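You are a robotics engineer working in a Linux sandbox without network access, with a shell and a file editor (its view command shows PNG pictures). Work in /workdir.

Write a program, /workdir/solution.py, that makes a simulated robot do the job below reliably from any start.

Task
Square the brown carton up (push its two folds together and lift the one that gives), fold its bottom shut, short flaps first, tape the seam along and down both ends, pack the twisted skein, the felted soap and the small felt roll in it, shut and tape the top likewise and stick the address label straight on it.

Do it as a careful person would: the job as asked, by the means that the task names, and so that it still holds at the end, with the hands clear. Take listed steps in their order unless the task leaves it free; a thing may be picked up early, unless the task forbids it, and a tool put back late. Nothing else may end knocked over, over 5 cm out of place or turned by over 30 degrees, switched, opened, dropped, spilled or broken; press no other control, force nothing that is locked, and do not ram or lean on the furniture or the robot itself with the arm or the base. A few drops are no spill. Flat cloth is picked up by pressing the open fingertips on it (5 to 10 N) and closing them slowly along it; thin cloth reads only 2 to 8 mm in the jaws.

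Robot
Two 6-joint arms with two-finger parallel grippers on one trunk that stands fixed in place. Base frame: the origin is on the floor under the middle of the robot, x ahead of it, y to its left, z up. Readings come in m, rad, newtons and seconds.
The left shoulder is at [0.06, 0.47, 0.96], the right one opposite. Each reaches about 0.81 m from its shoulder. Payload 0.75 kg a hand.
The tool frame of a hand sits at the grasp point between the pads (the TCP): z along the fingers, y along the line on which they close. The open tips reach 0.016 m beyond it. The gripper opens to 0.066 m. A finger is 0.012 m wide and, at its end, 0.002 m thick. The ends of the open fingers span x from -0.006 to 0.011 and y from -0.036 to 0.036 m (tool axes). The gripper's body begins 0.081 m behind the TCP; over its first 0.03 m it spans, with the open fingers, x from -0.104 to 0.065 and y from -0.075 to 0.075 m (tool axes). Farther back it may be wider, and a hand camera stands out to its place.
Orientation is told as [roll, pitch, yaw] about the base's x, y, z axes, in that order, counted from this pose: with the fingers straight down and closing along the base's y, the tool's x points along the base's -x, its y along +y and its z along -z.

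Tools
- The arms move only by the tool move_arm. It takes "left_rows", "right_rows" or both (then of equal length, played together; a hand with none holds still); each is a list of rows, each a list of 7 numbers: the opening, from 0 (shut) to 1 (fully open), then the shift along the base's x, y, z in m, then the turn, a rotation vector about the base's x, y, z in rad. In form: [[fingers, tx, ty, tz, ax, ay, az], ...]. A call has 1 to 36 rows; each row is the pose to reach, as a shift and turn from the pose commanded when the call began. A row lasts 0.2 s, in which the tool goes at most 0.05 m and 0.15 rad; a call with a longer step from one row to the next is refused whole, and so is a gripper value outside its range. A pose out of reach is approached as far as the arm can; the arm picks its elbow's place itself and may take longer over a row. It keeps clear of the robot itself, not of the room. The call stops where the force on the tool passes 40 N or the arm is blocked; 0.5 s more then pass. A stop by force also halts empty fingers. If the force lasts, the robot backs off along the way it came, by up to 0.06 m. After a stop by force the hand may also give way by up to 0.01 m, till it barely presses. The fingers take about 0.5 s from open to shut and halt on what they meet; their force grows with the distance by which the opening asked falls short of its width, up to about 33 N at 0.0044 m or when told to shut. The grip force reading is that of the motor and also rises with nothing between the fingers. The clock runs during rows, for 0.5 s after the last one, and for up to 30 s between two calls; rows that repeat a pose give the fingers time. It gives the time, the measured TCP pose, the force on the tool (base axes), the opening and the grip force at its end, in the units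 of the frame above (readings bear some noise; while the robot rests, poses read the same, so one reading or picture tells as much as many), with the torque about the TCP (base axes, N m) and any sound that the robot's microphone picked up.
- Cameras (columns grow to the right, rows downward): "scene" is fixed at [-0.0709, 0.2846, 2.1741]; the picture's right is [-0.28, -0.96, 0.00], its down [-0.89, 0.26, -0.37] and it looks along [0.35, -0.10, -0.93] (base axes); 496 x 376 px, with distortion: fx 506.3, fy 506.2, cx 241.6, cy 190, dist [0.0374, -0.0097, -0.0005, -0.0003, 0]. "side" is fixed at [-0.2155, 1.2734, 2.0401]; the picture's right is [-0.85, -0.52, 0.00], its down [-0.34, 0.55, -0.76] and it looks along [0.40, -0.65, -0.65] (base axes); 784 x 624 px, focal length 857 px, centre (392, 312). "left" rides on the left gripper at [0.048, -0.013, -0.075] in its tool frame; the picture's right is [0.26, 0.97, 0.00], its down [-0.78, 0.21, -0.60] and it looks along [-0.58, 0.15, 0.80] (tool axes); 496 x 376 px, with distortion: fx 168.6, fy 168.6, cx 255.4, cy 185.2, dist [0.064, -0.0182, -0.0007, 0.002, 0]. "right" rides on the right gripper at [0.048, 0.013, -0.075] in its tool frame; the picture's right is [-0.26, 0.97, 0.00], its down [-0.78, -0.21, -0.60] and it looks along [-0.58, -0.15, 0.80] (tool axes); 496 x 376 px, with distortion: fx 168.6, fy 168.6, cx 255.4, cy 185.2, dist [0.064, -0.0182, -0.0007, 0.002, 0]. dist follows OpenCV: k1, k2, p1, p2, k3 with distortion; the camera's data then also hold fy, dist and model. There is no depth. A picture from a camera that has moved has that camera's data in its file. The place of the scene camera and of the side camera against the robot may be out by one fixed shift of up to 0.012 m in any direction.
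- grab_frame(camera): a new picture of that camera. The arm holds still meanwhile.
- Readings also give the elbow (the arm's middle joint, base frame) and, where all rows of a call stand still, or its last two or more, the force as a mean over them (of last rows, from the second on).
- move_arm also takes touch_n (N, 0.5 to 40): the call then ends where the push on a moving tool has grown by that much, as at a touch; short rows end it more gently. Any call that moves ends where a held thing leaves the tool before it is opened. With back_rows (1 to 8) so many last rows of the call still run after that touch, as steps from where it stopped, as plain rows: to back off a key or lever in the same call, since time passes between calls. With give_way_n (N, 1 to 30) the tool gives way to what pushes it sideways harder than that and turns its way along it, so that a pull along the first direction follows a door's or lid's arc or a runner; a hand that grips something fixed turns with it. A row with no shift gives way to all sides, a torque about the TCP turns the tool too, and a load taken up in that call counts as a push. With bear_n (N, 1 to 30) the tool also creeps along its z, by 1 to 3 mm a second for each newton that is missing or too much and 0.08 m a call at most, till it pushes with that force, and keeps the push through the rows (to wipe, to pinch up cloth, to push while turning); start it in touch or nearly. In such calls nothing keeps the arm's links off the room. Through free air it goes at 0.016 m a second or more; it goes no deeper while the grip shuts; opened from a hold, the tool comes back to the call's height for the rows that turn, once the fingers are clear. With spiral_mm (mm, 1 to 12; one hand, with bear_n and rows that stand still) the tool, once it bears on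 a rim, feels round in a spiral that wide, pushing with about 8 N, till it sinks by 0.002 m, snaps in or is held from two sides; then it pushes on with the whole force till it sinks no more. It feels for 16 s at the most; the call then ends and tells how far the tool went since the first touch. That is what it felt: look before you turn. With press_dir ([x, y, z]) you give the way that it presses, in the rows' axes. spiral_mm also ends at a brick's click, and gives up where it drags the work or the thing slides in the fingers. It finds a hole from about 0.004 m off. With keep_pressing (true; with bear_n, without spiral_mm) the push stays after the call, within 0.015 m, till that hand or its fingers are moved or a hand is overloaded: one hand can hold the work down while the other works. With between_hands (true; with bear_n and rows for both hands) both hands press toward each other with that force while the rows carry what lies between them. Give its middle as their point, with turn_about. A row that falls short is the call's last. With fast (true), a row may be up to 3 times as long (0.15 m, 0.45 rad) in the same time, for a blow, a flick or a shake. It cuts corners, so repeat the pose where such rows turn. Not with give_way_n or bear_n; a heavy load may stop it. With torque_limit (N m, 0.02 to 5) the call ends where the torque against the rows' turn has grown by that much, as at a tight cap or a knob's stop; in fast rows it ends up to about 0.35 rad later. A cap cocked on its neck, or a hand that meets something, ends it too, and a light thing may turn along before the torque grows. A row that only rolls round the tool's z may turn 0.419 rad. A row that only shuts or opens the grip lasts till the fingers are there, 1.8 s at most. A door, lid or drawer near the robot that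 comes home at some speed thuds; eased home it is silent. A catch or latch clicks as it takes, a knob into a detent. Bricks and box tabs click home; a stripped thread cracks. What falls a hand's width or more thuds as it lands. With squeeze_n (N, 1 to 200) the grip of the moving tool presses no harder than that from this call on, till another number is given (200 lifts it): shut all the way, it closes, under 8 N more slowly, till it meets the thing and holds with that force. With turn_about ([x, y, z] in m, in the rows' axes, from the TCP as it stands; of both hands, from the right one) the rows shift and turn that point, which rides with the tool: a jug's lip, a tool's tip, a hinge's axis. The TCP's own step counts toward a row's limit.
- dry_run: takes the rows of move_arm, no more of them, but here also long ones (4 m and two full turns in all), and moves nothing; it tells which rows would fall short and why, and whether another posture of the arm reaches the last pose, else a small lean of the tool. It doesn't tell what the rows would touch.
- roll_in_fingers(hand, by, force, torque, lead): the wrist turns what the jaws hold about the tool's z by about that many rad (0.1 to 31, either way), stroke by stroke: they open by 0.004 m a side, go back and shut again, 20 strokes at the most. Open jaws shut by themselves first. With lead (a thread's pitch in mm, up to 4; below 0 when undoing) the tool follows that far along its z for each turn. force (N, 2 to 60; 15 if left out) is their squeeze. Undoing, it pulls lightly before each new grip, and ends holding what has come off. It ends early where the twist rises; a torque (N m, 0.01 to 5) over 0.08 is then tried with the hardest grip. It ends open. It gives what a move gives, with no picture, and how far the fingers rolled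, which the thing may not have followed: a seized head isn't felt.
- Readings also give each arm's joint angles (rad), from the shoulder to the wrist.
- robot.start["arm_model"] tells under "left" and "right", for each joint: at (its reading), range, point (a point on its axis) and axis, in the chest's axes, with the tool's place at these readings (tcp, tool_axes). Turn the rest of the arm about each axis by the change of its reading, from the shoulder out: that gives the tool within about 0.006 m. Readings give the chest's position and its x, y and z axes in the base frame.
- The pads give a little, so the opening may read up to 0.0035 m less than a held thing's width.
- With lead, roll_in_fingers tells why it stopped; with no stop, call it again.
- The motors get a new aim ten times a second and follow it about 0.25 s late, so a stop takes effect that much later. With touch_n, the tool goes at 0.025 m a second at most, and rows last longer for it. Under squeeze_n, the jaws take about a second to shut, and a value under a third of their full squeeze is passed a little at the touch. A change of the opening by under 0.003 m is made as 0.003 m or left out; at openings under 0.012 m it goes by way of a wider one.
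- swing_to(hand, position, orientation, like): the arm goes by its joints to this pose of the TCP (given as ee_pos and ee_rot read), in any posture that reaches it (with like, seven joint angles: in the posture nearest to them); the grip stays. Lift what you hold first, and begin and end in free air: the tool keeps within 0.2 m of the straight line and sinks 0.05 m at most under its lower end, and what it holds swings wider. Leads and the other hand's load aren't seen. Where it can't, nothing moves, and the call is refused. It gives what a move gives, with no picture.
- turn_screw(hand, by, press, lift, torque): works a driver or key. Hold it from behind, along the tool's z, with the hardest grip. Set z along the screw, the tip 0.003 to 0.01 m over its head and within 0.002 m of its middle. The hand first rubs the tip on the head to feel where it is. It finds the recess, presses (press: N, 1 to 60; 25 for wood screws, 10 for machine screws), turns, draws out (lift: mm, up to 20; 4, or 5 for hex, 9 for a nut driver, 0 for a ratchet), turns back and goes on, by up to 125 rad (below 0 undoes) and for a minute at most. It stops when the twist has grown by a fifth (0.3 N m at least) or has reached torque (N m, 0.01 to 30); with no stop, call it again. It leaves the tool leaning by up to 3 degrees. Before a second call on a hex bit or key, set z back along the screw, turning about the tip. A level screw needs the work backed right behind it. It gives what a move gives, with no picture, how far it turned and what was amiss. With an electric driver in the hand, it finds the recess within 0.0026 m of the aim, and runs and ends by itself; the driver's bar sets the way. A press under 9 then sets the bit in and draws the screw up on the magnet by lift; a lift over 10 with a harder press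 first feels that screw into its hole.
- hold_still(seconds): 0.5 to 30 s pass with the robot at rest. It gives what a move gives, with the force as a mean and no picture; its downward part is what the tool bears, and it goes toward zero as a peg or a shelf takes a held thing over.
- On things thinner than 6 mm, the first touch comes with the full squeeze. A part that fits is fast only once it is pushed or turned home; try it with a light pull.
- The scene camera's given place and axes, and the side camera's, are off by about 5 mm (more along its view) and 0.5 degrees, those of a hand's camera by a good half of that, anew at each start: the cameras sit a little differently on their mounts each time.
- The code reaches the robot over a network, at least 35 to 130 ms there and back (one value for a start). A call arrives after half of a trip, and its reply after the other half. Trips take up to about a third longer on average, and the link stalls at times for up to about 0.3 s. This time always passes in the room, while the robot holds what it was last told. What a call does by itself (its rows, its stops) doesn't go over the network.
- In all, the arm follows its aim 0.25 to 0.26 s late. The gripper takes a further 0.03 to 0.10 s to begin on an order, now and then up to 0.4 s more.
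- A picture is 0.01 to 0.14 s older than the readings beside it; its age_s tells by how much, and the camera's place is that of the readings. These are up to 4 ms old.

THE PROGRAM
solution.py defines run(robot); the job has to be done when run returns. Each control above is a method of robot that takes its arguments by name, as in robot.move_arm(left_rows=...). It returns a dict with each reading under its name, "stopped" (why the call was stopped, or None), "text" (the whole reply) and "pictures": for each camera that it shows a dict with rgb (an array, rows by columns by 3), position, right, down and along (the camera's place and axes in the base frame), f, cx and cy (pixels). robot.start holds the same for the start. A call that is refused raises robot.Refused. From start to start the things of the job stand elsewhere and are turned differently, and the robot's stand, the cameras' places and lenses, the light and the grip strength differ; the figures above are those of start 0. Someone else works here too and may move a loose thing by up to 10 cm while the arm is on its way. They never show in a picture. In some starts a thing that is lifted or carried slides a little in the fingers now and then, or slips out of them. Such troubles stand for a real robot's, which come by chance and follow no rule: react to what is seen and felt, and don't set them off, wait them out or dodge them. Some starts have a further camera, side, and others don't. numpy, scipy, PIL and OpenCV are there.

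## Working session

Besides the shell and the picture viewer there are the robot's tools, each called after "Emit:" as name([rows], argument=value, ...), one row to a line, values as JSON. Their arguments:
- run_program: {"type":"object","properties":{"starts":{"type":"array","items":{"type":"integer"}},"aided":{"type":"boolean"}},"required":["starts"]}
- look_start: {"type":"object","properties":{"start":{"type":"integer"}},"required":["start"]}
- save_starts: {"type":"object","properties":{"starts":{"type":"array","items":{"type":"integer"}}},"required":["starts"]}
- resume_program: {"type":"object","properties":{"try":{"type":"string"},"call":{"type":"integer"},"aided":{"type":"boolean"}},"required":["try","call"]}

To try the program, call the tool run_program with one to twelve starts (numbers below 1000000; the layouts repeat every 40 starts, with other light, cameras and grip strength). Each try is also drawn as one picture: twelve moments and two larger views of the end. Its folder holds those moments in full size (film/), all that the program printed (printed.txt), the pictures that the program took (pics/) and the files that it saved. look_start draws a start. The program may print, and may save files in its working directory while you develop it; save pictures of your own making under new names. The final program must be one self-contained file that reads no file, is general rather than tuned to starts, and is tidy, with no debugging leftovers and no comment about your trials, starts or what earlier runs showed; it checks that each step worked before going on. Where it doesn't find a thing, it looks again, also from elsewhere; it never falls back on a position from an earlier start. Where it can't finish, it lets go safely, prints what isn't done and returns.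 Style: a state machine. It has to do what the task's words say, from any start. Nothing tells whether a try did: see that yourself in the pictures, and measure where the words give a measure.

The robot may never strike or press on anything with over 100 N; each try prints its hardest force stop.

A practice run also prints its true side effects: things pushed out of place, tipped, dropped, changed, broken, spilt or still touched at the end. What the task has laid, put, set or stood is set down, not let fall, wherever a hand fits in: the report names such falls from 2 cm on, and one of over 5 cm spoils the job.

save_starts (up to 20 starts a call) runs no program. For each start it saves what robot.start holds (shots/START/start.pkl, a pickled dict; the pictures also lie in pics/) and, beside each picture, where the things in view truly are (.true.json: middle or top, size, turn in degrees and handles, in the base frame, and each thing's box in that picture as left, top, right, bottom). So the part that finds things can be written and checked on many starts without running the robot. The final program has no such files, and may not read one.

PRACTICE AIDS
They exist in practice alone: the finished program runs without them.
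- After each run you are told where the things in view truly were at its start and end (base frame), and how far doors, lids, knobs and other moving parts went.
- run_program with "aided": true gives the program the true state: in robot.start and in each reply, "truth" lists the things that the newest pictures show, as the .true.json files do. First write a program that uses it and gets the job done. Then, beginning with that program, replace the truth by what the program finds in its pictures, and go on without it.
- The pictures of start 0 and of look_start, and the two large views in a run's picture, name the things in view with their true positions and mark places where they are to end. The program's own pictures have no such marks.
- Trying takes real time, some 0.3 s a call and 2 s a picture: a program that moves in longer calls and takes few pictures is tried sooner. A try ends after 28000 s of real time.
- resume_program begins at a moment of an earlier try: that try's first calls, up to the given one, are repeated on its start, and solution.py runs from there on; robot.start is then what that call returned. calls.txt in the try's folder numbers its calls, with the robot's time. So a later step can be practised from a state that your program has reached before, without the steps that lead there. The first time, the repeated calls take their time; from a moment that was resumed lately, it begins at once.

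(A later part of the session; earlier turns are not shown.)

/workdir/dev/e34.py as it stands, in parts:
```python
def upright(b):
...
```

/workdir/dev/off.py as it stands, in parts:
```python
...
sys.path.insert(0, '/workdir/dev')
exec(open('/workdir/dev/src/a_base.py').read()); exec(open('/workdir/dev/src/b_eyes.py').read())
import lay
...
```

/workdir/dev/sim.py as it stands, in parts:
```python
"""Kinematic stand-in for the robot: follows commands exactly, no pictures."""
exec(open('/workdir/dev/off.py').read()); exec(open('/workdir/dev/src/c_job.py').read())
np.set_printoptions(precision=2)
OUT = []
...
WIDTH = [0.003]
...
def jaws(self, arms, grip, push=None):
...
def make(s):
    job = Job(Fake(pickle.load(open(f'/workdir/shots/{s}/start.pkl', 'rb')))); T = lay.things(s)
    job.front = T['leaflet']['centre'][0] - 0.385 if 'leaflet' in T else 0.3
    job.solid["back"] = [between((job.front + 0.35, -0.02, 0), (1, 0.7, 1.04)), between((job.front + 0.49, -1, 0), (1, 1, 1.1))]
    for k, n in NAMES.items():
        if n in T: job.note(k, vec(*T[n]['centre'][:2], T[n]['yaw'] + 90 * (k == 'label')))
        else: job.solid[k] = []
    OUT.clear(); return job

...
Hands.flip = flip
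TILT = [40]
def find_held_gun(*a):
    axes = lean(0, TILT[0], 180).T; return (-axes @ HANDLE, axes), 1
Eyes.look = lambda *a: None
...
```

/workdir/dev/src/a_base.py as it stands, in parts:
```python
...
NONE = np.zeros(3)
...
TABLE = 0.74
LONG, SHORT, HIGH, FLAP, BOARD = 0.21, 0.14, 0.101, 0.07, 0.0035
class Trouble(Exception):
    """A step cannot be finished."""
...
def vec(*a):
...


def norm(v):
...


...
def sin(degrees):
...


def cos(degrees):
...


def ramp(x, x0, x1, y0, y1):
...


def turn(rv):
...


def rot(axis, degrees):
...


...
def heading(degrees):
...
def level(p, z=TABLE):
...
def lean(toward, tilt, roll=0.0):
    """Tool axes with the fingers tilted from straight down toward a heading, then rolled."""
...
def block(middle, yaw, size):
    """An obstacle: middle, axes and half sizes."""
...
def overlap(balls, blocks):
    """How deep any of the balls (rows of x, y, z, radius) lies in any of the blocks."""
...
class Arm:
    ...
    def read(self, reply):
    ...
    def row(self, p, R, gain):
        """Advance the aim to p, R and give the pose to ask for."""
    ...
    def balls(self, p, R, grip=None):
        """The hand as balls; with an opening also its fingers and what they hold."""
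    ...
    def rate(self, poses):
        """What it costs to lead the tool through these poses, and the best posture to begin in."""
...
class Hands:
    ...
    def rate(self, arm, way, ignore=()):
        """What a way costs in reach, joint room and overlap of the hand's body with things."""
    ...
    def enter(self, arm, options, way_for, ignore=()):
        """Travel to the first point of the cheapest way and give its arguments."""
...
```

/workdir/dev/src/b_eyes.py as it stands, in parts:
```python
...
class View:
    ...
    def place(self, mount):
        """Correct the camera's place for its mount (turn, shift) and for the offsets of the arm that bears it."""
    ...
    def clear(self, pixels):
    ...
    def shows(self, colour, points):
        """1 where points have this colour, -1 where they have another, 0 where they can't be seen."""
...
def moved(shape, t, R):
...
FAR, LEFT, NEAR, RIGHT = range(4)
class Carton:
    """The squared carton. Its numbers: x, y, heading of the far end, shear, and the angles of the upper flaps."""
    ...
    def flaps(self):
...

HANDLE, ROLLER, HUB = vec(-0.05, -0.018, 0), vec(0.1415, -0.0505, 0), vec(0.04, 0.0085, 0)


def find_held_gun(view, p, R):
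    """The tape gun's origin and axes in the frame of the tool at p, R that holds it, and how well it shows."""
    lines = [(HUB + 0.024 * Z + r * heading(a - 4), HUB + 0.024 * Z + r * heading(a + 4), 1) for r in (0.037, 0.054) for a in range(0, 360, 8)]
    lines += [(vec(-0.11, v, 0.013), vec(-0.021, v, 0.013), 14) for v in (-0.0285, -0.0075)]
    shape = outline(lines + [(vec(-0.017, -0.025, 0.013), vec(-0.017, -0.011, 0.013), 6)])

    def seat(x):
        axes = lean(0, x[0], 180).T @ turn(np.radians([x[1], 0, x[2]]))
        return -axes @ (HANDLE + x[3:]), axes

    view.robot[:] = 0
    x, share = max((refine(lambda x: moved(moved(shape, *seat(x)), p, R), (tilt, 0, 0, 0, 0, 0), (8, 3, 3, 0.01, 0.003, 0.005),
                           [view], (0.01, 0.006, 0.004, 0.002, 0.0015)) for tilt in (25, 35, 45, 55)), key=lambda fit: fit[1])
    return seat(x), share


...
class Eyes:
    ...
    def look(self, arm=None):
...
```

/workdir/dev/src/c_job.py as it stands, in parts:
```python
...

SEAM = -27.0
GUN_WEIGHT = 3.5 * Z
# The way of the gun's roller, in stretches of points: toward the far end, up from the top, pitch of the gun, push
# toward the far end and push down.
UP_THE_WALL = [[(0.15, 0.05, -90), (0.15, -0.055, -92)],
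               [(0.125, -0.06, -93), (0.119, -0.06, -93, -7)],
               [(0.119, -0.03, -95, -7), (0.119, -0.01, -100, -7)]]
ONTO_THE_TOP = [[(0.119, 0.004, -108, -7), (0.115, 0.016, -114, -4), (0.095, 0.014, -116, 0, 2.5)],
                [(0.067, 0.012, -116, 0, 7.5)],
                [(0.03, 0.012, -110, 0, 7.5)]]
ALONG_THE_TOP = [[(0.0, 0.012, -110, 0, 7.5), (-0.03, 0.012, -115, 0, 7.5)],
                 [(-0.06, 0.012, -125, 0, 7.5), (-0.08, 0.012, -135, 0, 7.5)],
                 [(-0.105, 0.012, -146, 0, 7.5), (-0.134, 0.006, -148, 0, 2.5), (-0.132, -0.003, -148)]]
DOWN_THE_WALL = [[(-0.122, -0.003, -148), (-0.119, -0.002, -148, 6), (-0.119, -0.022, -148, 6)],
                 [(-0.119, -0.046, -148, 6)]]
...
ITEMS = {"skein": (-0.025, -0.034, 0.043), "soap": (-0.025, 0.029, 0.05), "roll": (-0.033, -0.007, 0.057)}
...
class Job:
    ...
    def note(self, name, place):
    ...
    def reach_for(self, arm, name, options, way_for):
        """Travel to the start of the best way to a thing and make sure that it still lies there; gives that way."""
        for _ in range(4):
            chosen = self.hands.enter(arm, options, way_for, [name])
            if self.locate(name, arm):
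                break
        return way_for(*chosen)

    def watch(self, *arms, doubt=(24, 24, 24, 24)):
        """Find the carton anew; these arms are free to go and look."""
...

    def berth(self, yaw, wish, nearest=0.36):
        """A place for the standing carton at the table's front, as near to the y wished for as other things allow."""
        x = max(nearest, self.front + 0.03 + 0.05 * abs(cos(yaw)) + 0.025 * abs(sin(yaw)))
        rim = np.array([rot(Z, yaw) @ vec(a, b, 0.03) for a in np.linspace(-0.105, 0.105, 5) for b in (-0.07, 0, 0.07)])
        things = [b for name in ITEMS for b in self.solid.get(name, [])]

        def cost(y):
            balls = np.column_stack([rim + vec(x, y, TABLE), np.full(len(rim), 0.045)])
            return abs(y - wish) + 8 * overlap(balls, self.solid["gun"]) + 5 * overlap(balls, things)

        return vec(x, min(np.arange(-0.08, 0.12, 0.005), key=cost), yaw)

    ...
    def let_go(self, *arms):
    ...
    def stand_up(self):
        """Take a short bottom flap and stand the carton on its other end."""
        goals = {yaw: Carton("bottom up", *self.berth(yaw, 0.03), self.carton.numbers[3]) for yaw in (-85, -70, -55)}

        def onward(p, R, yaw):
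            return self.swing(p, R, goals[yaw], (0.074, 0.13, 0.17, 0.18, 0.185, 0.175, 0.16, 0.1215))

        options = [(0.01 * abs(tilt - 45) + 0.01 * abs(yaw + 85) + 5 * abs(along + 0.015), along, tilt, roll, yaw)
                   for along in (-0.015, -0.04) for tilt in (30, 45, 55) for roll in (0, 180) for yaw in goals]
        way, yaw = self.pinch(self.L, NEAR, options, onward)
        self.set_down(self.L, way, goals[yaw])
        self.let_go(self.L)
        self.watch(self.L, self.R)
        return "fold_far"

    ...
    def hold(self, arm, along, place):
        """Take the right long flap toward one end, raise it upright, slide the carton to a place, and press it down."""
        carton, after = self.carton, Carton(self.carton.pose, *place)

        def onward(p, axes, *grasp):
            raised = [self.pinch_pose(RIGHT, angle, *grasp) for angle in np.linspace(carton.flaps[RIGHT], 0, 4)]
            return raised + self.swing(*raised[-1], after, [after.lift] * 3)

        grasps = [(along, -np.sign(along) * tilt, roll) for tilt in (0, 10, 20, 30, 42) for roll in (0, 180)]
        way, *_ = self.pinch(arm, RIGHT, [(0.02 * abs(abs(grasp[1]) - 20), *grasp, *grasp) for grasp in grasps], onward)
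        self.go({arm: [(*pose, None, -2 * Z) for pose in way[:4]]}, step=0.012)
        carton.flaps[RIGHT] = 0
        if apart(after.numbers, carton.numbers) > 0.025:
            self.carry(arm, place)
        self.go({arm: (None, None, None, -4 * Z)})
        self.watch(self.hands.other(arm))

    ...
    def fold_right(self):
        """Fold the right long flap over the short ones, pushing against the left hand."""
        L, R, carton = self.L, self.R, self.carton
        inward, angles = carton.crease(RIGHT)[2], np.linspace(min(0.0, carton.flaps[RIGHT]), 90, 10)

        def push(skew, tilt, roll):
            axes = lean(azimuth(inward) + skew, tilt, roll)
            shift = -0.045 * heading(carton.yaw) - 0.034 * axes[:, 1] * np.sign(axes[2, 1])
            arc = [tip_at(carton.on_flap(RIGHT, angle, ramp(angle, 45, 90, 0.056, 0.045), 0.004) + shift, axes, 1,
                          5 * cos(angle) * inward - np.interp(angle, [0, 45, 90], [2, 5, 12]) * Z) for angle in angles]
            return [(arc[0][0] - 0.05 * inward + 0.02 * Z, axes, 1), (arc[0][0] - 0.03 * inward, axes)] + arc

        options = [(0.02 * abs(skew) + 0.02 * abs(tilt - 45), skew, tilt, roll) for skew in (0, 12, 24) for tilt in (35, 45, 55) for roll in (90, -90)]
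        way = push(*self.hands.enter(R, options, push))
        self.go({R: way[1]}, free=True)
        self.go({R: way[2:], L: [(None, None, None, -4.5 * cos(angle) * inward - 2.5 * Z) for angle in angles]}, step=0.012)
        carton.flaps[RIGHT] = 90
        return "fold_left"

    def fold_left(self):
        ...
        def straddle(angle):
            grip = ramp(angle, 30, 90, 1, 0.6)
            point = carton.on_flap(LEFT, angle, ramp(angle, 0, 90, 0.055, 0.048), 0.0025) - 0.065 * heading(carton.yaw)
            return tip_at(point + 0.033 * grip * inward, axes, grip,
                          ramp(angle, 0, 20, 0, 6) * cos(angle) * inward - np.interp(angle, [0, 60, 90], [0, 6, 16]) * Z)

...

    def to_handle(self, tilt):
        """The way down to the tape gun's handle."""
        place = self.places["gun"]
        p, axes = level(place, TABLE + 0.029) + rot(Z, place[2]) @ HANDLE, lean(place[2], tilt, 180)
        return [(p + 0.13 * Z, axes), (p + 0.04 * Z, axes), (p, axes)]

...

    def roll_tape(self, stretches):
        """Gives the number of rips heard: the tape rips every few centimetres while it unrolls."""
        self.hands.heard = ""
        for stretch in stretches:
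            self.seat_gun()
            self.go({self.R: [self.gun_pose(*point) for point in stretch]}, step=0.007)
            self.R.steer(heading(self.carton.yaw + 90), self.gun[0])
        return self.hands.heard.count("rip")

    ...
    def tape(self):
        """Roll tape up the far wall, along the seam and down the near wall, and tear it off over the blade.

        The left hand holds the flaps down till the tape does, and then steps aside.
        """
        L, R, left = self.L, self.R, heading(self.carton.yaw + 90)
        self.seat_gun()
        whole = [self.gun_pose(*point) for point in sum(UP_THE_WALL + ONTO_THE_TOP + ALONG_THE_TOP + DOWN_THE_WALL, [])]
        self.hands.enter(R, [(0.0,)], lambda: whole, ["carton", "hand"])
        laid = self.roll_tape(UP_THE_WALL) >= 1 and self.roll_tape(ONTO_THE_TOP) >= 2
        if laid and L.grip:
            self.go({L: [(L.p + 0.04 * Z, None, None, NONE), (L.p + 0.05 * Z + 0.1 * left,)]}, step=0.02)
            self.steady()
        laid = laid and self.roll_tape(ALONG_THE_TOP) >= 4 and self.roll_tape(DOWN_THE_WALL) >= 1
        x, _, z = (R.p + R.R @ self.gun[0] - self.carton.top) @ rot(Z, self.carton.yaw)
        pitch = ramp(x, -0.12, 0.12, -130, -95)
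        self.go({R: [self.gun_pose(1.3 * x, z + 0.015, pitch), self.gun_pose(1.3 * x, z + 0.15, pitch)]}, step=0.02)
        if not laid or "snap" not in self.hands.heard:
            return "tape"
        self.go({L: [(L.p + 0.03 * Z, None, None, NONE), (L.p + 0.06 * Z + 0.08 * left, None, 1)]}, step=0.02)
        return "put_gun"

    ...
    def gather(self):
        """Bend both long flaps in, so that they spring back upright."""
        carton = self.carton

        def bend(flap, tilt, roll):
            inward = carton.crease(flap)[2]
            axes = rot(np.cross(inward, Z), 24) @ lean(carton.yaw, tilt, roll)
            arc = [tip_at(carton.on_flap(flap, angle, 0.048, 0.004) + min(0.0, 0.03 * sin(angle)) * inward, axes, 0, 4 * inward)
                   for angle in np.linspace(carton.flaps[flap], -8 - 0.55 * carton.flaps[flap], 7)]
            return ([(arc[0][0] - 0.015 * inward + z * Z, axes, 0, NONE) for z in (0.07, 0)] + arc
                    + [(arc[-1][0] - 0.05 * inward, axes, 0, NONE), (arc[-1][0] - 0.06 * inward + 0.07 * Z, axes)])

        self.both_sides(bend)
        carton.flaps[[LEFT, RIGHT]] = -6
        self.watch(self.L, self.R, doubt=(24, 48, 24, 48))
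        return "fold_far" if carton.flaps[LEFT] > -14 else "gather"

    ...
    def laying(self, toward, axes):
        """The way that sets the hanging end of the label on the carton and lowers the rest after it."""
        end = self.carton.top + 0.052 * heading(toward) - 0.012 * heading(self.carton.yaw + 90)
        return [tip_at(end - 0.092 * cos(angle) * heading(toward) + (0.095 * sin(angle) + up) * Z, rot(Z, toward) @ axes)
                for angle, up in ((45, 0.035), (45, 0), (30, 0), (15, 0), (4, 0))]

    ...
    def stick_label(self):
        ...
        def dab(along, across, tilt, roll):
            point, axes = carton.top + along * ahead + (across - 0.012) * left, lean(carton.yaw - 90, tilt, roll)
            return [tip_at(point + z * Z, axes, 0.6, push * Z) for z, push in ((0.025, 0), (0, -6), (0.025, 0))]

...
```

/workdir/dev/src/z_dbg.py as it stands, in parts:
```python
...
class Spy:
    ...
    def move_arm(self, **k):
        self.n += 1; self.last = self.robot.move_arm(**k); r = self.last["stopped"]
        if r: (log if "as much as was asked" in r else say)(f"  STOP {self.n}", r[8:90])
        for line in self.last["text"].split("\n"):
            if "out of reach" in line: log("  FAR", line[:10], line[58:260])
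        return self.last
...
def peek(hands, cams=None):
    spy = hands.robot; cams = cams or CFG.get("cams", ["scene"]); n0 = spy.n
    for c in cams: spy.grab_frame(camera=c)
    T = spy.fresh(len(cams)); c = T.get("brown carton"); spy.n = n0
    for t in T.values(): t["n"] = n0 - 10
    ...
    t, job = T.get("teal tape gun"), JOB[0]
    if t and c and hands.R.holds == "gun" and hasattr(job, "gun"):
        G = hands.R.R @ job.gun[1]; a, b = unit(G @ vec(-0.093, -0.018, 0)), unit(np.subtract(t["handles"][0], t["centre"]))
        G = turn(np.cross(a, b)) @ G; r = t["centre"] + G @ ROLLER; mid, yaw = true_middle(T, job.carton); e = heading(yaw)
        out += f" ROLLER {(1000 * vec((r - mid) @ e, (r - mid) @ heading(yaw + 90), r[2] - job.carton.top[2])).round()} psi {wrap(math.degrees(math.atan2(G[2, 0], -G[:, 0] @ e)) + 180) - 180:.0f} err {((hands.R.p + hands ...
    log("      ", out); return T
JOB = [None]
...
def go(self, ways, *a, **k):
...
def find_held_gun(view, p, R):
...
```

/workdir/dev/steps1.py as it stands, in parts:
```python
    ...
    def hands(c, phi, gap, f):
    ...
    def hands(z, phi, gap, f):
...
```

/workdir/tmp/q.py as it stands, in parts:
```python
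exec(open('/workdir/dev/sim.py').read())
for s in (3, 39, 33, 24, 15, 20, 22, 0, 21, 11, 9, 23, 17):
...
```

```bash
cd /workdir; python3 - <<'E'
p='dev/src/c_job.py'; s=open(p).read()
def rep(a,b,n=1):
    global s
    assert s.count(a)>=1, a
    s=s.replace(a,b)
rep("np.linspace(carton.flaps[RIGHT], 0, 4)]","np.linspace(carton.flaps[RIGHT], AJAR, 4)]")
rep("        carton.flaps[RIGHT] = 0\n","        carton.flaps[RIGHT] = AJAR\n")
rep("SEAM = -27.0\n","SEAM = -27.0\n# A short flap only passes between long flaps that lean a little outward.\nAJAR = -6.0\n")
rep("carton.flaps[[LEFT, RIGHT]] = -6\n","carton.flaps[[LEFT, RIGHT]] = AJAR\n")
rep('''        carton.flaps[RIGHT] = 90
        return "fold_left"''','''        carton.flaps[RIGHT] = 90
        self.watch(doubt=(0, 12, 0, 48))
        return "fold_left"''')
rep("shift = -0.045 * heading","shift = -0.038 * heading")
rep("grip = ramp(angle, 30, 90, 1, 0.6)","grip = ramp(angle, 60, 90, 1, 0.8)")
rep("ramp(angle, 0, 90, 0.055, 0.048), 0.0025) - 0.065 *","ramp(angle, 0, 90, 0.055, 0.048), 0.0025) - 0.07 *")
rep('''            return abs(y - wish) + 8 * overlap(balls, self.solid["gun"]) + 5 * overlap(balls, things)''',
'''            walls = block((x, y, TABLE), yaw, (LONG + 0.03, SHORT + 0.03, 2 * high))
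            return abs(y - wish) + 8 * overlap(balls, self.solid["gun"]) + 5 * overlap(balls, things) + 8 * overlap(hand, [walls])''')
rep('''        things = [b for name in ITEMS for b in self.solid.get(name, [])]
''','''        things = [b for name in ITEMS for b in self.solid.get(name, [])]
        hand = self.R.balls(*self.lifting(gun_seat(30))[0][:2], 1)
''')
rep("def berth(self, yaw, wish, nearest=0.36):","def berth(self, yaw, wish, nearest=0.36, high=0.18):")
a=s.index("    def to_handle"); b=s.index("    def roll_tape")
s=s[:a]+'''    def lifting(self, seat):
        """The way of the hand that raises the gun from its place.

        Held level, the gun would sag in the fingers, so it is tipped on its toe till it hangs nearly upright.
        """
        place, (origin, axes), way = self.places["gun"], seat, []
        for angle, up in ((0, 0), (15, 0.003), (30, 0.005), (45, 0.005), (60, 0.005), (65, 0.06)):
            gun = rot(Z, place[2]) @ rot(heading(35), angle)
            grasp = level(place) + rot(Z, place[2]) @ HANDLE + (up + gun[2] @ (HANDLE - TOE)) * Z
            way.append((grasp - gun @ (HANDLE + axes.T @ origin), gun @ axes.T, None, ramp(angle, 0, 60, 0.3, 1) * GUN_WEIGHT))
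        return way

    def take_gun(self):
        R = self.R

        def take(tilt):
            self.seat = gun_seat(tilt)
            way = self.lifting(self.seat)
            return [(way[0][0] + up * Z, way[0][1], 1, NONE) for up in (0.13, 0.04, 0)] + way + self.taping()

        way = self.reach_for(R, "gun", [(0.02 * abs(tilt - 32), tilt) for tilt in range(15, 46, 5)], take)
        self.go({R: way[1]}, free=True)
        self.go({R: way[2]}, step=0.012)
        self.hands.jaws([R], 0)
        if not 0.018 < R.width < 0.026:
            self.let_go(R)
            return "take_gun"
        R.holds, self.solid["gun"] = "gun", []
        self.go({R: self.lifting(self.seat)}, step=0.015)
        return "tape"

    def put_gun(self):
        R = self.R
        self.seat_gun()
        way = self.lifting(self.seat)[::-1]
        self.hands.enter(R, [(0.0,)], lambda: way)
        self.go({R: way}, step=0.012, swing=0.08)
        self.hands.jaws([R], 1, NONE)
        self.go({R: (R.aim[0] + 0.13 * Z,)})
        self.note("gun", self.places["gun"])
        self.watch(self.L, R, doubt=(0, 24, 0, 24))
        return "tip_over" if self.carton.pose == "bottom up" else "take_label"

    def seat_gun(self):
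        """Look how the gun sits in the right hand."""
        (origin, axes), share = find_held_gun(self.eyes.look(self.R), self.R.p, self.R.R)
        if share < 0.55:
            raise Trouble("the tape gun is not in the hand")
        self.seat = origin, axes
        self.R.load = np.array([(*(origin + axes @ part), radius) for part, radius in
                                ((HUB, 0.058), (ROLLER - 0.02 * X, 0.035), (HANDLE - 0.09 * X, 0.018))])

    @property
    def roller(self):
        return self.seat[0] + self.seat[1] @ ROLLER

    def gun_pose(self, x, z, pitch, forward=0.0, down=0.0):
        seam = heading(self.carton.yaw)
        nose, side = sin(pitch) * Z - cos(pitch) * seam, np.cross(seam, Z)
        axes = np.column_stack([nose, np.cross(side, nose), side]) @ self.seat[1].T
        return self.carton.top + x * seam + z * Z - axes @ self.roller, axes, None, GUN_WEIGHT + forward * seam - down * Z

    def taping(self):
        return [self.gun_pose(*point) for point in sum(UP_THE_WALL + ONTO_THE_TOP + ALONG_THE_TOP + DOWN_THE_WALL, [])]

'''+s[b:]
rep("self.gun[0])\n        return self.hands.heard","self.roller)\n        return self.hands.heard")
rep('''        whole = [self.gun_pose(*point) for point in sum(UP_THE_WALL + ONTO_THE_TOP + ALONG_THE_TOP + DOWN_THE_WALL, [])]
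        self.hands.enter(R, [(0.0,)], lambda: whole, ["carton", "hand"])
        laid = self.roll_tape(UP_THE_WALL) >= 1 and self.roll_tape(ONTO_THE_TOP) >= 2''','''        self.hands.enter(R, [(0.0,)], self.taping, ["carton", "hand"])
        laid = self.roll_tape(UP_THE_WALL + ONTO_THE_TOP) >= 3''')
rep("R.R @ self.gun[0] - self.carton.top","R.R @ self.roller - self.carton.top")
rep("self.hands.enter(arm, options, way_for, [name])",'self.hands.enter(arm, options, way_for, [name, "hand"])')
rep("- 0.012 * heading(self.carton.yaw + 90)","- 0.024 * heading(self.carton.yaw + 90)")
rep("(across - 0.012) * left","(across - 0.024) * left")
open(p,'w').write(s)
p='dev/src/b_eyes.py'; s=open(p).read()
rep('''HANDLE, ROLLER, HUB = vec(-0.05, -0.018, 0), vec(0.1415, -0.0505, 0), vec(0.04, 0.0085, 0)
''','''HANDLE, ROLLER, HUB, TOE = vec(-0.05, -0.018, 0), vec(0.1415, -0.0505, 0), vec(0.04, 0.0085, 0), vec(0.15, -0.063, -0.029)


def gun_seat(tilt, roll=0.0, yaw=0.0, *slid):
    """The tape gun's origin and axes in the frame of the tool that holds it."""
    axes = lean(0, tilt, 180).T @ turn(np.radians([roll, 0, yaw]))
    return -axes @ (HANDLE + (slid or NONE)), axes
''')
rep('''    """The tape gun's origin and axes in the frame of the tool at p, R that holds it, and how well it shows."""''','''    """The tape gun's seat in the tool at p, R, and how well it shows."""''')
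rep('''
    def seat(x):
        axes = lean(0, x[0], 180).T @ turn(np.radians([x[1], 0, x[2]]))
        return -axes @ (HANDLE + x[3:]), axes

''','')
rep("moved(shape, *seat(x))","moved(shape, *gun_seat(*x))")
rep("for tilt in (25, 35, 45, 55))","for tilt in range(15, 56, 10))")
rep("    return seat(x), share","    return gun_seat(*x), share")
open(p,'w').write(s)
p='dev/src/z_dbg.py'; s=open(p).read()
rep('hasattr(job, "gun")','hasattr(job, "seat")'); rep("job.gun[1]","job.seat[1]"); rep("job.gun[0]","job.roller")
rep('''if r: (log if "as much as was asked" in r else say)''','''if r: (log if "as much as was asked" in r or "left the tool" in r and not (JOB[0].R.holds or "left hand" in r) else say)''')
open(p,'w').write(s)
p='dev/sim.py'; s=open(p).read()
rep('''    axes = lean(0, TILT[0], 180).T; return (-axes @ HANDLE, axes), 1''','''    return (gun_seat(TILT[0]) if TILT[0] else JOB[0].seat), 1''')
rep("TILT = [40]","TILT = [0]; JOB = [None]")
rep("    OUT.clear(); return job","    OUT.clear(); JOB[0] = job; return job")
open(p,'w').write(s)
E
cat > tmp/s1.py <<'E'
exec(open('/workdir/dev/sim.py').read())
for s in range(40):
  for pose in ("bottom up", "upright"):
    job = make(s)
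    if 'gun' not in job.places: continue
    job.carton = Carton(pose, *job.berth(SEAM, 0.015, 0.385 if pose == "upright" else 0.36)); job.carton.flaps[:] = 90
    job.watch(job.L, job.R); WIDTH[0] = 0.022; OUT.clear()
    job.take_gun(); job.tape(); job.put_gun()
    if any('!' in o or 'flip' in o for o in OUT) or float(OUT[0].split(']')[1]) > 0.9: print(s, pose[0], job.carton.numbers[:2], job.places['gun'], *[o for o in OUT if o[0] != 'l'])
E
python3 tmp/s1.py
```

```text
0 b [0.41 0.02] [ 0.53 -0.2  -3.  ] r[20]3.1 !take_gun r short 0.026 r[]1.4 !roll_tape r sing 0.13 !roll_tape r sing 0.09 !roll_tape r sing 0.10 !roll_tape r sing 0.12 r[]2.4 !put_gun r short 0.026
0 u [0.41 0.02] [ 0.53 -0.2  -3.  ] r[30]3.4 !take_gun r short 0.033 r[]1.1 !roll_tape r sing 0.15 !roll_tape r sing 0.15 r[]3.0 !put_gun r short 0.033
1 b [0.38 0.02] [ 0.49 -0.24  6.  ] r[15]5.8 !take_gun r short 0.058 r[]2.1 flipr !roll_tape r sing 0.11 !roll_tape r sing 0.07 !roll_tape r sing 0.04 !roll_tape r sing 0.03 r[]6.1 !put_gun r short 0.068 !put_gun r short 0.007
1 u [0.39 0.02] [ 0.49 -0.24  6.  ] r[25]6.4 !take_gun r short 0.066 r[]1.7 !roll_tape r sing 0.00 !roll_tape r sing 0.03 !roll_tape r sing 0.07 !roll_tape r sing 0.08 r[]24.0 !put_gun r short 0.178 !put_gun r short 0.010
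2 b [0.36 0.02] [ 0.48 -0.31 -6.  ] r[20]7.2 !take_gun r short 0.071 r[]1.7 !roll_tape r sing 0.06 !roll_tape r sing 0.06 !roll_tape r sing 0.10 !roll_tape r sing 0.12 r[]16.7 flipr !put_gun r short 0.140 !put_gun r short 0.009
2 u [0.39 0.02] [ 0.48 -0.31 -6.  ] r[25]7.4 !take_gun r short 0.075 r[]1.7 !roll_tape r sing 0.00 !roll_tape r sing 0.03 !roll_tape r sing 0.07 !roll_tape r sing 0.08 r[]34.1 !put_gun r short 0.220 !put_gun r short 0.010
3 b [0.36 0.02] [ 0.45 -0.23 23.  ] r[20]9.4 !take_gun r short 0.090 r[]1.7 !roll_tape r sing 0.06 !roll_tape r sing 0.06 !roll_tape r sing 0.10 !roll_tape r sing 0.12 r[]5.6 flipr !put_gun r short 0.061 !put_gun r short 0.011
3 u [0.39 0.02] [ 0.45 -0.23 23.  ] r[25]10.3 !take_gun r sing 0.10 !jaws r sing 0.10 !take_gun r short 0.098 !take_gun r sing 0.10 r[]1.7 !roll_tape r sing 0.00 !roll_tape r sing 0.03 !roll_tape r sing 0.07 !roll_tape r sing 0.08 r[]18.9 !put_gun r short 0.148 !put_gun r sing 0.10 !jaws r sing 0.10 !put_gun r short 0.014
5 b [0.36 0.05] [ 0.54 -0.13 11.  ] r[20]2.3 !take_gun r short 0.011 r[]1.4 !roll_tape r sing 0.10 !roll_tape r sing 0.11 !roll_tape r sing 0.15 r[]1.6 !put_gun r short 0.011
5 u [0.39 0.04] [ 0.54 -0.13 11.  ] r[25]2.5 !take_gun r short 0.017 r[]1.8 !roll_tape r sing 0.04 !roll_tape r sing 0.07 !roll_tape r sing 0.11 !roll_tape r sing 0.12 r[]1.9 !put_gun r short 0.017
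7 b [0.36 0.02] [ 0.42 -0.28 -4.  ] r[20]8.4 !take_gun r short 0.081 r[]1.7 !roll_tape r sing 0.06 !roll_tape r sing 0.06 !roll_tape r sing 0.10 !roll_tape r sing 0.12 r[]23.6 flipr !put_gun r short 0.175 !put_gun r short 0.009
7 u [0.39 0.02] [ 0.42 -0.28 -4.  ] r[25]8.6 !take_gun r short 0.085 r[]1.7 !roll_tape r sing 0.00 !roll_tape r sing 0.03 !roll_tape r sing 0.07 !roll_tape r sing 0.08 r[]43.3 !put_gun r short 0.253 !put_gun r short 0.010
8 b [0.42 0.02] [ 0.51 -0.27  3.  ] r[15]5.3 !take_gun r short 0.054 r[]1.7 !roll_tape r sing 0.11 !roll_tape r sing 0.10 !roll_tape r short 0.435 !roll_tape r sing 0.02 !roll_tape r short 0.449 !roll_tape r sing 0.12 r[]5.6 !put_gun r short 0.063 !put_gun r short 0.007
8 u [0.42 0.02] [ 0.51 -0.27  3.  ] r[30]6.6 !take_gun r short 0.068 r[]1.0 r[]46.7 flipr !put_gun r short 0.264 !put_gun r short 0.010
9 b [0.36 0.02] [ 0.47 -0.24 -3.  ] r[20]5.8 !take_gun r short 0.058 r[]1.7 !roll_tape r sing 0.06 !roll_tape r sing 0.06 !roll_tape r sing 0.10 !roll_tape r sing 0.12 r[]15.2 flipr !put_gun r short 0.132 !put_gun r short 0.007
9 u [0.39 0.02] [ 0.47 -0.24 -3.  ] r[25]5.9 !take_gun r short 0.061 r[]1.7 !roll_tape r sing 0.00 !roll_tape r sing 0.03 !roll_tape r sing 0.07 !roll_tape r sing 0.08 r[]27.2 !put_gun r short 0.192 !put_gun r short 0.008
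10 b [0.36 0.02] [ 0.52 -0.21 11.  ] r[20]5.1 !take_gun r short 0.050 r[]1.7 !roll_tape r sing 0.06 !roll_tape r sing 0.06 !roll_tape r sing 0.10 !roll_tape r sing 0.12 r[]7.8 flipr !put_gun r short 0.081 !put_gun r short 0.007
10 u [0.39 0.02] [ 0.52 -0.21 11.  ] r[25]5.3 !take_gun r short 0.056 r[]1.7 !roll_tape r sing 0.00 !roll_tape r sing 0.03 !roll_tape r sing 0.07 !roll_tape r sing 0.08 r[]15.0 !put_gun r short 0.132 !put_gun r short 0.009
11 b [0.43 0.03] [ 0.55 -0.17 16.  ] r[15]2.9 !take_gun r short 0.026 r[]1.6 !roll_tape r sing 0.09 !roll_tape r sing 0.09 !roll_tape r sing 0.00 !roll_tape r sing 0.14 r[]2.5 flipr !put_gun r short 0.026
11 u [0.43 0.03] [ 0.55 -0.17 16.  ] r[25]3.8 !take_gun r short 0.037 r[]1.8 !roll_tape r sing 0.06 !roll_tape r sing 0.04 !roll_tape r sing 0.05 !roll_tape r sing 0.08 r[]3.2 !put_gun r short 0.037
12 b [0.36 0.02] [ 0.51 -0.25 -5.  ] r[20]4.8 !take_gun r short 0.047 r[]1.7 !roll_tape r sing 0.06 !roll_tape r sing 0.06 !roll_tape r sing 0.10 !roll_tape r sing 0.12 r[]12.8 flipr !put_gun r short 0.117 !put_gun r short 0.007
12 u [0.39 0.02] [ 0.51 -0.25 -5.  ] r[25]4.8 !take_gun r short 0.051 r[]1.7 !roll_tape r sing 0.00 !roll_tape r sing 0.03 !roll_tape r sing 0.07 !roll_tape r sing 0.08 r[]22.4 !put_gun r short 0.170 !put_gun r short 0.007
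13 b [0.42 0.05] [ 0.59 -0.13  9.  ] r[25]1.3 r[]0.7 r[]0.8
13 u [0.42 0.05] [ 0.59 -0.13  9.  ] r[30]1.4 r[]0.6 r[]1.1
14 b [0.38 0.07] [ 0.49 -0.14  6.  ] r[15]3.3 !take_gun r short 0.027 r[]2.0 !roll_tape r sing 0.03 !roll_tape r sing 0.00 !roll_tape r sing 0.03 !roll_tape r sing 0.05 r[]2.7 flipr !put_gun r short 0.027
14 u [0.39 0.07] [ 0.49 -0.14  6.  ] r[25]3.7 !take_gun r short 0.035 r[]1.5 !roll_tape r sing 0.08 !roll_tape r sing 0.11 !roll_tape r sing 0.15 r[]3.1 !put_gun r short 0.035
15 b [ 0.36 -0.03] [ 0.5  -0.35 -6.  ] r[20]7.4 !take_gun r short 0.073 r[]1.9 !roll_tape r sing 0.08 !roll_tape r sing 0.02 !roll_tape r sing 0.03 !roll_tape r sing 0.06 r[]13.3 flipr !put_gun r short 0.121 !put_gun r short 0.009
15 u [ 0.39 -0.03] [ 0.5  -0.35 -6.  ] r[30]8.5 !take_gun r short 0.083 r[]1.6 !roll_tape r sing 0.07 !roll_tape r sing 0.07 !roll_tape r sing 0.10 !roll_tape r sing 0.12 r[]69.9 flipr !put_gun r short 0.332 !put_gun r sing 0.14 !put_gun r short 0.011
17 b [0.36 0.02] [ 0.49 -0.35 14.  ] r[15]2.8 flipr !take_gun r short 0.015 !take_gun r short 0.015 !take_gun r short 0.015 r[]1.7 !roll_tape r sing 0.09 !roll_tape r sing 0.07 !roll_tape r sing 0.05 !roll_tape r sing 0.06 r[]1.7 !put_gun r short 0.015 !put_gun r short 0.009
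17 u [0.39 0.02] [ 0.49 -0.35 14.  ] r[25]2.4 flipr !take_gun r short 0.008 !take_gun r sing 0.07 !jaws r sing 0.07 !take_gun r sing 0.07 r[]1.7 !roll_tape r sing 0.00 !roll_tape r sing 0.03 !roll_tape r sing 0.07 !roll_tape r sing 0.08 r[]1.6 !put_gun r sing 0.07 !jaws r sing 0.07 !put_gun r short 0.010 !put_gun r sing 0.15
18 b [0.36 0.07] [ 0.44 -0.14  6.  ] r[15]4.2 !take_gun r short 0.042 r[]1.8 !roll_tape r sing 0.01 !roll_tape r sing 0.04 !roll_tape r sing 0.09 !roll_tape r sing 0.10 r[]7.8 !put_gun r short 0.082 !put_gun r short 0.006
18 u [0.39 0.08] [ 0.44 -0.14  6.  ] r[25]4.8 !take_gun r short 0.048 r[]1.4 !roll_tape r sing 0.10 !roll_tape r sing 0.13 r[]22.6 flipr !put_gun r short 0.170 !put_gun r short 0.007
19 b [0.38 0.02] [ 0.49 -0.31  4.  ] r[20]7.9 !take_gun r short 0.078 r[]1.6 !roll_tape r sing 0.08 !roll_tape r sing 0.07 !roll_tape r sing 0.08 !roll_tape r sing 0.11 r[]10.9 flipr !put_gun r short 0.105 !put_gun r short 0.010
19 u [0.39 0.02] [ 0.49 -0.31  4.  ] r[25]8.3 !take_gun r short 0.083 r[]1.7 !roll_tape r sing 0.00 !roll_tape r sing 0.03 !roll_tape r sing 0.07 !roll_tape r sing 0.08 r[]30.6 !put_gun r short 0.204 !put_gun r short 0.012
20 b [0.36 0.02] [ 0.5  -0.26 -3.  ] r[20]5.3 !take_gun r short 0.052 r[]1.7 !roll_tape r sing 0.06 !roll_tape r sing 0.06 !roll_tape r sing 0.10 !roll_tape r sing 0.12 r[]12.9 flipr !put_gun r short 0.118 !put_gun r short 0.007
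20 u [0.39 0.02] [ 0.5  -0.26 -3.  ] r[25]5.4 !take_gun r short 0.057 r[]1.7 !roll_tape r sing 0.00 !roll_tape r sing 0.03 !roll_tape r sing 0.07 !roll_tape r sing 0.08 r[]23.6 !put_gun r short 0.176 !put_gun r short 0.008
21 b [0.43 0.02] [ 0.6  -0.22 20.  ] r[15]4.6 !take_gun r short 0.046 r[]1.5 !roll_tape r sing 0.13 !roll_tape r sing 0.12 !roll_tape r short 0.426 !roll_tape r sing 0.02 !roll_tape r short 0.449 !roll_tape r sing 0.09 r[]4.2 flipr !put_gun r short 0.046
21 u [0.43 0.02] [ 0.6  -0.22 20.  ] r[25]5.6 !take_gun r short 0.059 r[]1.8 !roll_tape r sing 0.08 !roll_tape r sing 0.03 !roll_tape r sing 0.04 !roll_tape r sing 0.06 r[]3.0 flipr !put_gun r short 0.032 !put_gun r short 0.007
22 b [0.36 0.07] [ 0.44 -0.14  6.  ] r[15]4.2 !take_gun r short 0.042 r[]1.8 !roll_tape r sing 0.01 !roll_tape r sing 0.04 !roll_tape r sing 0.09 !roll_tape r sing 0.10 r[]7.8 !put_gun r short 0.082 !put_gun r short 0.006
22 u [0.39 0.08] [ 0.44 -0.14  6.  ] r[25]4.8 !take_gun r short 0.048 r[]1.4 !roll_tape r sing 0.10 !roll_tape r sing 0.13 r[]22.6 flipr !put_gun r short 0.170 !put_gun r short 0.007
23 b [0.43 0.02] [ 0.55 -0.25 31.  ] r[15]9.1 flipr !take_gun r short 0.081 r[]1.5 !roll_tape r sing 0.13 !roll_tape r sing 0.12 !roll_tape r sing 0.02 !roll_tape r sing 0.12 r[]8.3 !put_gun r short 0.081 !put_gun r short 0.005
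23 u [0.43 0.02] [ 0.55 -0.25 31.  ] r[20]5.6 flipr !take_gun r short 0.051 r[]1.5 !roll_tape r sing 0.12 !roll_tape r sing 0.10 !roll_tape r sing 0.08 r[]2.1 flipr !put_gun r short 0.007
24 b [0.36 0.04] [ 0.42 -0.18  1.  ] r[20]5.9 !take_gun r short 0.059 r[]1.5 !roll_tape r sing 0.09 !roll_tape r sing 0.09 !roll_tape r sing 0.13 r[]16.9 flipr !put_gun r short 0.141 !put_gun r short 0.007
24 u [0.39 0.04] [ 0.42 -0.18  1.  ] r[25]6.2 !take_gun r short 0.062 r[]1.9 !roll_tape r sing 0.03 !roll_tape r sing 0.06 !roll_tape r sing 0.10 !roll_tape r sing 0.11 r[]28.2 flipr !put_gun r short 0.196 !put_gun r short 0.008
25 b [0.43 0.02] [ 0.57 -0.18 17.  ] r[15]3.3 !take_gun r short 0.030 r[]1.6 !roll_tape r sing 0.12 !roll_tape r sing 0.11 !roll_tape r short 0.432 !roll_tape r sing 0.02 !roll_tape r short 0.448 !roll_tape r sing 0.11 r[]2.8 flipr !put_gun r short 0.030
25 u [0.43 0.02] [ 0.57 -0.18 17.  ] r[25]4.2 !take_gun r short 0.041 r[]2.0 !roll_tape r sing 0.06 !roll_tape r sing 0.02 !roll_tape r sing 0.03 !roll_tape r sing 0.06 r[]3.6 !put_gun r short 0.041
27 b [0.37 0.02] [ 0.5  -0.23 -6.  ] r[20]4.5 !take_gun r short 0.044 r[]1.6 !roll_tape r sing 0.07 !roll_tape r sing 0.06 !roll_tape r sing 0.09 !roll_tape r sing 0.11 r[]13.1 flipr !put_gun r short 0.119 !put_gun r short 0.006
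27 u [0.39 0.02] [ 0.5  -0.23 -6.  ] r[25]4.5 !take_gun r short 0.048 r[]1.7 !roll_tape r sing 0.00 !roll_tape r sing 0.03 !roll_tape r sing 0.07 !roll_tape r sing 0.08 r[]22.2 !put_gun r short 0.169 !put_gun r short 0.007
29 b [0.36 0.02] [ 0.44 -0.19  6.  ] r[20]6.1 !take_gun r short 0.061 r[]1.6 !roll_tape r sing 0.07 !roll_tape r sing 0.07 !roll_tape r sing 0.11 !roll_tape r sing 0.13 r[]15.3 flipr !put_gun r short 0.132 !put_gun r short 0.008
29 u [0.39 0.03] [ 0.44 -0.19  6.  ] r[25]6.5 !take_gun r short 0.065 r[]1.9 !roll_tape r sing 0.02 !roll_tape r sing 0.05 !roll_tape r sing 0.08 !roll_tape r sing 0.10 r[]28.7 flipr !put_gun r short 0.197 !put_gun r short 0.009
31 b [0.42 0.02] [ 0.59 -0.26  4.  ] r[15]3.0 !take_gun r short 0.025 r[]1.6 !roll_tape r sing 0.11 !roll_tape r sing 0.10 !roll_tape r short 0.432 !roll_tape r sing 0.02 !roll_tape r short 0.448 !roll_tape r sing 0.11 r[]2.5 flipr !put_gun r short 0.025
31 u [0.42 0.02] [ 0.59 -0.26  4.  ] r[25]3.9 !take_gun r short 0.036 r[]2.0 !roll_tape r sing 0.05 !roll_tape r sing 0.01 !roll_tape r sing 0.03 !roll_tape r sing 0.05 r[]3.2 !put_gun r short 0.036
33 b [ 0.36 -0.02] [ 0.45 -0.34  7.  ] r[20]11.0 !take_gun r short 0.101 r[]1.9 !roll_tape r sing 0.06 !roll_tape r sing 0.03 !roll_tape r sing 0.04 !roll_tape r sing 0.07 r[]15.5 flipr !put_gun r short 0.130 !put_gun r short 0.013
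33 u [ 0.39 -0.02] [ 0.45 -0.34  7.  ] r[25]2.4 !take_gun r sing 0.11 !jaws r sing 0.11 !take_gun r short 0.038 !take_gun r sing 0.10 r[]1.9 !roll_tape r sing 0.06 !roll_tape r sing 0.05 !roll_tape r sing 0.02 !roll_tape r sing 0.03 r[]1.2 !put_gun r short 0.352 !put_gun r sing 0.08 !jaws r sing 0.11 !put_gun r short 0.014
34 b [0.43 0.02] [ 0.54 -0.24  6.  ] r[15]4.1 !take_gun r short 0.041 r[]1.4 !roll_tape r sing 0.13 !roll_tape r sing 0.12 !roll_tape r short 0.427 !roll_tape r sing 0.02 !roll_tape r short 0.449 !roll_tape r sing 0.09 r[]4.7 !put_gun r short 0.054 !put_gun r short 0.006
34 u [0.43 0.02] [ 0.54 -0.24  6.  ] r[25]4.9 !take_gun r short 0.051 r[]1.8 !roll_tape r sing 0.08 !roll_tape r sing 0.03 !roll_tape r sing 0.04 !roll_tape r sing 0.06 r[]14.6 flipr !put_gun r short 0.129 !put_gun r short 0.008
35 b [0.36 0.02] [ 0.44 -0.19  6.  ] r[20]6.1 !take_gun r short 0.061 r[]1.6 !roll_tape r sing 0.07 !roll_tape r sing 0.07 !roll_tape r sing 0.11 !roll_tape r sing 0.13 r[]15.3 flipr !put_gun r short 0.132 !put_gun r short 0.008
35 u [0.39 0.03] [ 0.44 -0.19  6.  ] r[25]6.5 !take_gun r short 0.065 r[]1.9 !roll_tape r sing 0.02 !roll_tape r sing 0.05 !roll_tape r sing 0.08 !roll_tape r sing 0.10 r[]28.7 flipr !put_gun r short 0.198 !put_gun r short 0.009
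36 b [0.36 0.02] [ 0.46 -0.28  0.  ] r[20]7.5 !take_gun r short 0.073 r[]1.7 !roll_tape r sing 0.06 !roll_tape r sing 0.06 !roll_tape r sing 0.10 !roll_tape r sing 0.12 r[]16.8 flipr !put_gun r short 0.141 !put_gun r short 0.009
36 u [0.39 0.02] [ 0.46 -0.28  0.  ] r[25]7.7 !take_gun r short 0.078 r[]1.7 !roll_tape r sing 0.00 !roll_tape r sing 0.03 !roll_tape r sing 0.07 !roll_tape r sing 0.08 r[]35.7 !put_gun r short 0.226 !put_gun r short 0.010
38 b [0.38 0.02] [ 0.53 -0.35 -1.  ] r[15]6.5 !take_gun r short 0.065 r[]2.1 flipr !roll_tape r sing 0.11 !roll_tape r sing 0.07 !roll_tape r sing 0.04 !roll_tape r sing 0.03 r[]4.8 !put_gun r short 0.055 !put_gun r short 0.007
38 u [0.39 0.02] [ 0.53 -0.35 -1.  ] r[25]7.3 !take_gun r short 0.074 r[]1.7 !roll_tape r sing 0.00 !roll_tape r sing 0.03 !roll_tape r sing 0.07 !roll_tape r sing 0.08 r[]21.1 !put_gun r short 0.162 !put_gun r short 0.011
39 b [0.36 0.02] [ 0.51 -0.27 10.  ] r[20]6.7 !take_gun r short 0.067 r[]1.7 !roll_tape r sing 0.06 !roll_tape r sing 0.06 !roll_tape r sing 0.10 !roll_tape r sing 0.12 r[]7.4 flipr !put_gun r short 0.078 !put_gun r short 0.009
39 u [0.39 0.02] [ 0.51 -0.27 10.  ] r[25]7.0 !take_gun r short 0.073 r[]1.7 !roll_tape r sing 0.00 !roll_tape r sing 0.03 !roll_tape r sing 0.07 !roll_tape r sing 0.08 r[]16.9 !put_gun r short 0.141 !put_gun r short 0.011
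```

```bash
cd /workdir; python3 - <<'E'
p='dev/src/c_job.py'; s=open(p).read()
def rep(a,b,n=1):
    global s
    assert s.count(a)>=1, a
    s=s.replace(a,b)
rep("rot(heading(35), angle)","rot(heading(70), angle)")
rep("rot(Z, place[2]) @ HANDLE + (up","rot(Z, place[2]) @ (HANDLE - angle / 60 * back * X) + (up")
rep("        for angle, up in ((0, 0), (15,","        back = ramp(norm(level(place) - level(self.R.shoulder)), 0.47, 0.63, 0.0, 0.15)\n        for angle, up in ((0, 0), (15,")
open(p,'w').write(s)
E
cat > tmp/s1.py <<'E'
exec(open('/workdir/dev/sim.py').read())
job = make(0)
for pose in ("bottom up", "upright"):
  for x, y in ((0.36, 0.02), (0.39, 0.02), (0.39, 0.07), (0.43, 0.02), (0.43, 0.06), (0.465, 0.02)):
    job.carton = Carton(pose, x, y, SEAM); row = []
    for t in range(25, 56, 5):
        job.seat = gun_seat(t); row.append(job.hands.rate(job.R, job.taping(), ["carton", "hand"])[0])
    print(pose[0], x, y, np.round(row, 1))
n = 0
for s in range(40):
  for pose in ("bottom up", "upright"):
    job = make(s)
    if 'gun' not in job.places: continue
    job.carton = Carton(pose, *job.berth(SEAM, 0.015, 0.385 if pose == "upright" else 0.36)); job.carton.flaps[:] = 90
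    job.watch(job.L, job.R); WIDTH[0] = 0.022; OUT.clear()
    job.take_gun(); job.tape(); job.put_gun()
    if any('!' in o or 'flip' in o for o in OUT):
        n += 1
        if n < 12: print(s, pose[0], job.carton.numbers[:2], job.places['gun'], *[o for o in OUT if o[0] != 'l'][:5])
print(n)
E
python3 tmp/s1.py
```

```text
b 0.36 0.02 [0.7 0.4 0.3 0.4 0.7 1.7 3.6]
b 0.39 0.02 [0.6 0.4 0.5 0.8 2.3 4.2 6.1]
b 0.39 0.07 [0.5 0.7 1.5 3.3 5.2 7.1 9.1]
b 0.43 0.02 [0.7 0.9 2.2 3.9 5.7 7.5 9.4]
b 0.43 0.06 [ 1.1  2.6  4.3  6.1  7.9  9.8 11.7]
b 0.465 0.02 [ 2.2  3.7  5.4  7.1  8.8 10.6 12.5]
u 0.36 0.02 [1.8 1.1 0.4 0.3 0.3 0.5 0.8]
u 0.39 0.02 [1.8 1.1 0.4 0.3 0.4 0.7 1.8]
u 0.39 0.07 [1.4 0.5 0.4 0.7 1.9 3.9 5.9]
u 0.43 0.02 [1.9 0.9 0.5 0.8 1.7 3.5 5.3]
u 0.43 0.06 [1.4 0.7 0.9 2.3 4.  5.8 7.7]
u 0.465 0.02 [1.4 0.9 1.7 3.3 5.  6.7 8.5]
3 b [0.36 0.02] [ 0.45 -0.23 23.  ] r[25]2.8 !take_gun r sing 0.10 !jaws r sing 0.10 !take_gun r short 0.023 !take_gun r sing 0.10
3 u [0.39 0.02] [ 0.45 -0.23 23.  ] r[25]2.7 !take_gun r sing 0.10 !jaws r sing 0.10 !take_gun r short 0.023 !take_gun r sing 0.10
17 b [0.36 0.02] [ 0.49 -0.35 14.  ] r[15]11.1 flipr !take_gun r short 0.015 !take_gun r short 0.015 !take_gun r short 0.100
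17 u [0.39 0.02] [ 0.49 -0.35 14.  ] r[25]6.1 flipr !take_gun r short 0.008 !take_gun r sing 0.07 !jaws r sing 0.07
19 u [0.39 0.02] [ 0.49 -0.31  4.  ] r[35]1.5 !take_gun r sing 0.15 r[]0.4 r[]1.0 !put_gun r sing 0.14
21 b [0.43 0.02] [ 0.6  -0.22 20.  ] r[30]2.7 !take_gun r short 0.025 r[]0.9 r[]2.3 !put_gun r short 0.025
21 u [0.43 0.02] [ 0.6  -0.22 20.  ] r[30]2.7 !take_gun r short 0.025 r[]1.0 r[]2.3 !put_gun r short 0.025
23 b [0.43 0.02] [ 0.55 -0.25 31.  ] r[15]20.3 flipr !take_gun r short 0.141 r[]1.5 !roll_tape r sing 0.13
23 u [0.43 0.02] [ 0.55 -0.25 31.  ] r[20]16.8 flipr !take_gun r short 0.116 r[]1.5 !roll_tape r sing 0.12
33 b [ 0.36 -0.02] [ 0.45 -0.34  7.  ] r[20]2.6 !take_gun r short 0.017 r[]1.9 !roll_tape r sing 0.06 !roll_tape r sing 0.03
33 u [ 0.39 -0.02] [ 0.45 -0.34  7.  ] r[25]3.8 !take_gun r sing 0.11 !jaws r sing 0.11 !take_gun r short 0.017 !take_gun r sing 0.11
12
```

```bash
cd /workdir; cat > tmp/s1.py <<'E'
exec(open('/workdir/dev/sim.py').read())
job = make(0); print(job.R.range.T)
for pose in ("bottom up", "upright"):
  for x, y in ((0.36, 0.07), (0.39, 0.02), (0.39, 0.07), (0.43, -0.02), (0.43, 0.02), (0.43, 0.06), (0.465, -0.03), (0.465, 0.02)):
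    row = []
    for yaw in (-22, -27, -32, -37, -42):
        job.carton = Carton(pose, x, y, yaw); c = []
        for t in range(20, 46, 5):
            job.seat = gun_seat(t); c.append((job.hands.rate(job.R, job.taping(), ["carton", "hand"])[0], t))
        row.append("%.1f/%d" % min(c))
    print(pose[0], x, y, *row)
print([(s, round(make(s).front, 2), round(make(s).places['label'][1], 2)) for s in range(40) if make(s).front > 0.33])
E
python3 tmp/s1.py | sed 's/np.float64//g'
```

```text
[[-3.05 -1.82  0.03 -3.05 -1.83 -3.05]
 [ 3.05  1.22  3.11  3.05  2.2   3.05]]
b 0.36 0.07 0.5/25 0.4/25 0.9/25 2.4/20 6.4/20
b 0.39 0.02 0.7/25 0.4/30 0.3/30 0.5/25 1.7/20
b 0.39 0.07 0.9/25 0.5/25 0.8/25 1.9/20 5.8/20
b 0.43 -0.02 0.8/25 0.6/30 0.4/30 0.3/35 0.5/25
b 0.43 0.02 1.3/25 0.7/25 0.4/25 0.4/25 1.3/20
b 0.43 0.06 2.1/20 1.0/20 0.6/25 0.9/20 4.3/20
b 0.465 -0.03 2.1/20 0.8/25 0.6/25 0.3/30 0.4/30
b 0.465 0.02 3.3/20 1.0/20 0.8/25 0.4/25 1.0/20
u 0.36 0.07 0.4/35 0.5/35 1.1/30 1.7/20 5.5/20
u 0.39 0.02 0.4/35 0.3/40 0.4/35 0.8/35 1.3/20
u 0.39 0.07 0.7/30 0.4/35 0.9/30 1.6/20 5.2/20
u 0.43 -0.02 0.6/35 0.4/35 0.3/45 0.3/40 0.6/35
u 0.43 0.02 0.9/35 0.5/35 0.4/35 0.7/30 1.6/20
u 0.43 0.06 1.3/25 0.7/30 0.6/30 1.3/25 3.8/20
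u 0.465 -0.03 1.0/20 0.7/35 0.4/35 0.3/40 0.4/35
u 0.465 0.02 1.6/20 0.9/30 0.6/30 0.5/30 1.3/25
[(6, 0.35, (-0.41)), (8, 0.33, (-0.44)), (11, 0.34, (-0.39)), (13, 0.33, (-0.33)), (21, 0.35, (-0.43)), (23, 0.35, (-0.48)), (25, 0.34, (-0.38)), (31, 0.34, (-0.46)), (34, 0.35, (-0.41))]
```

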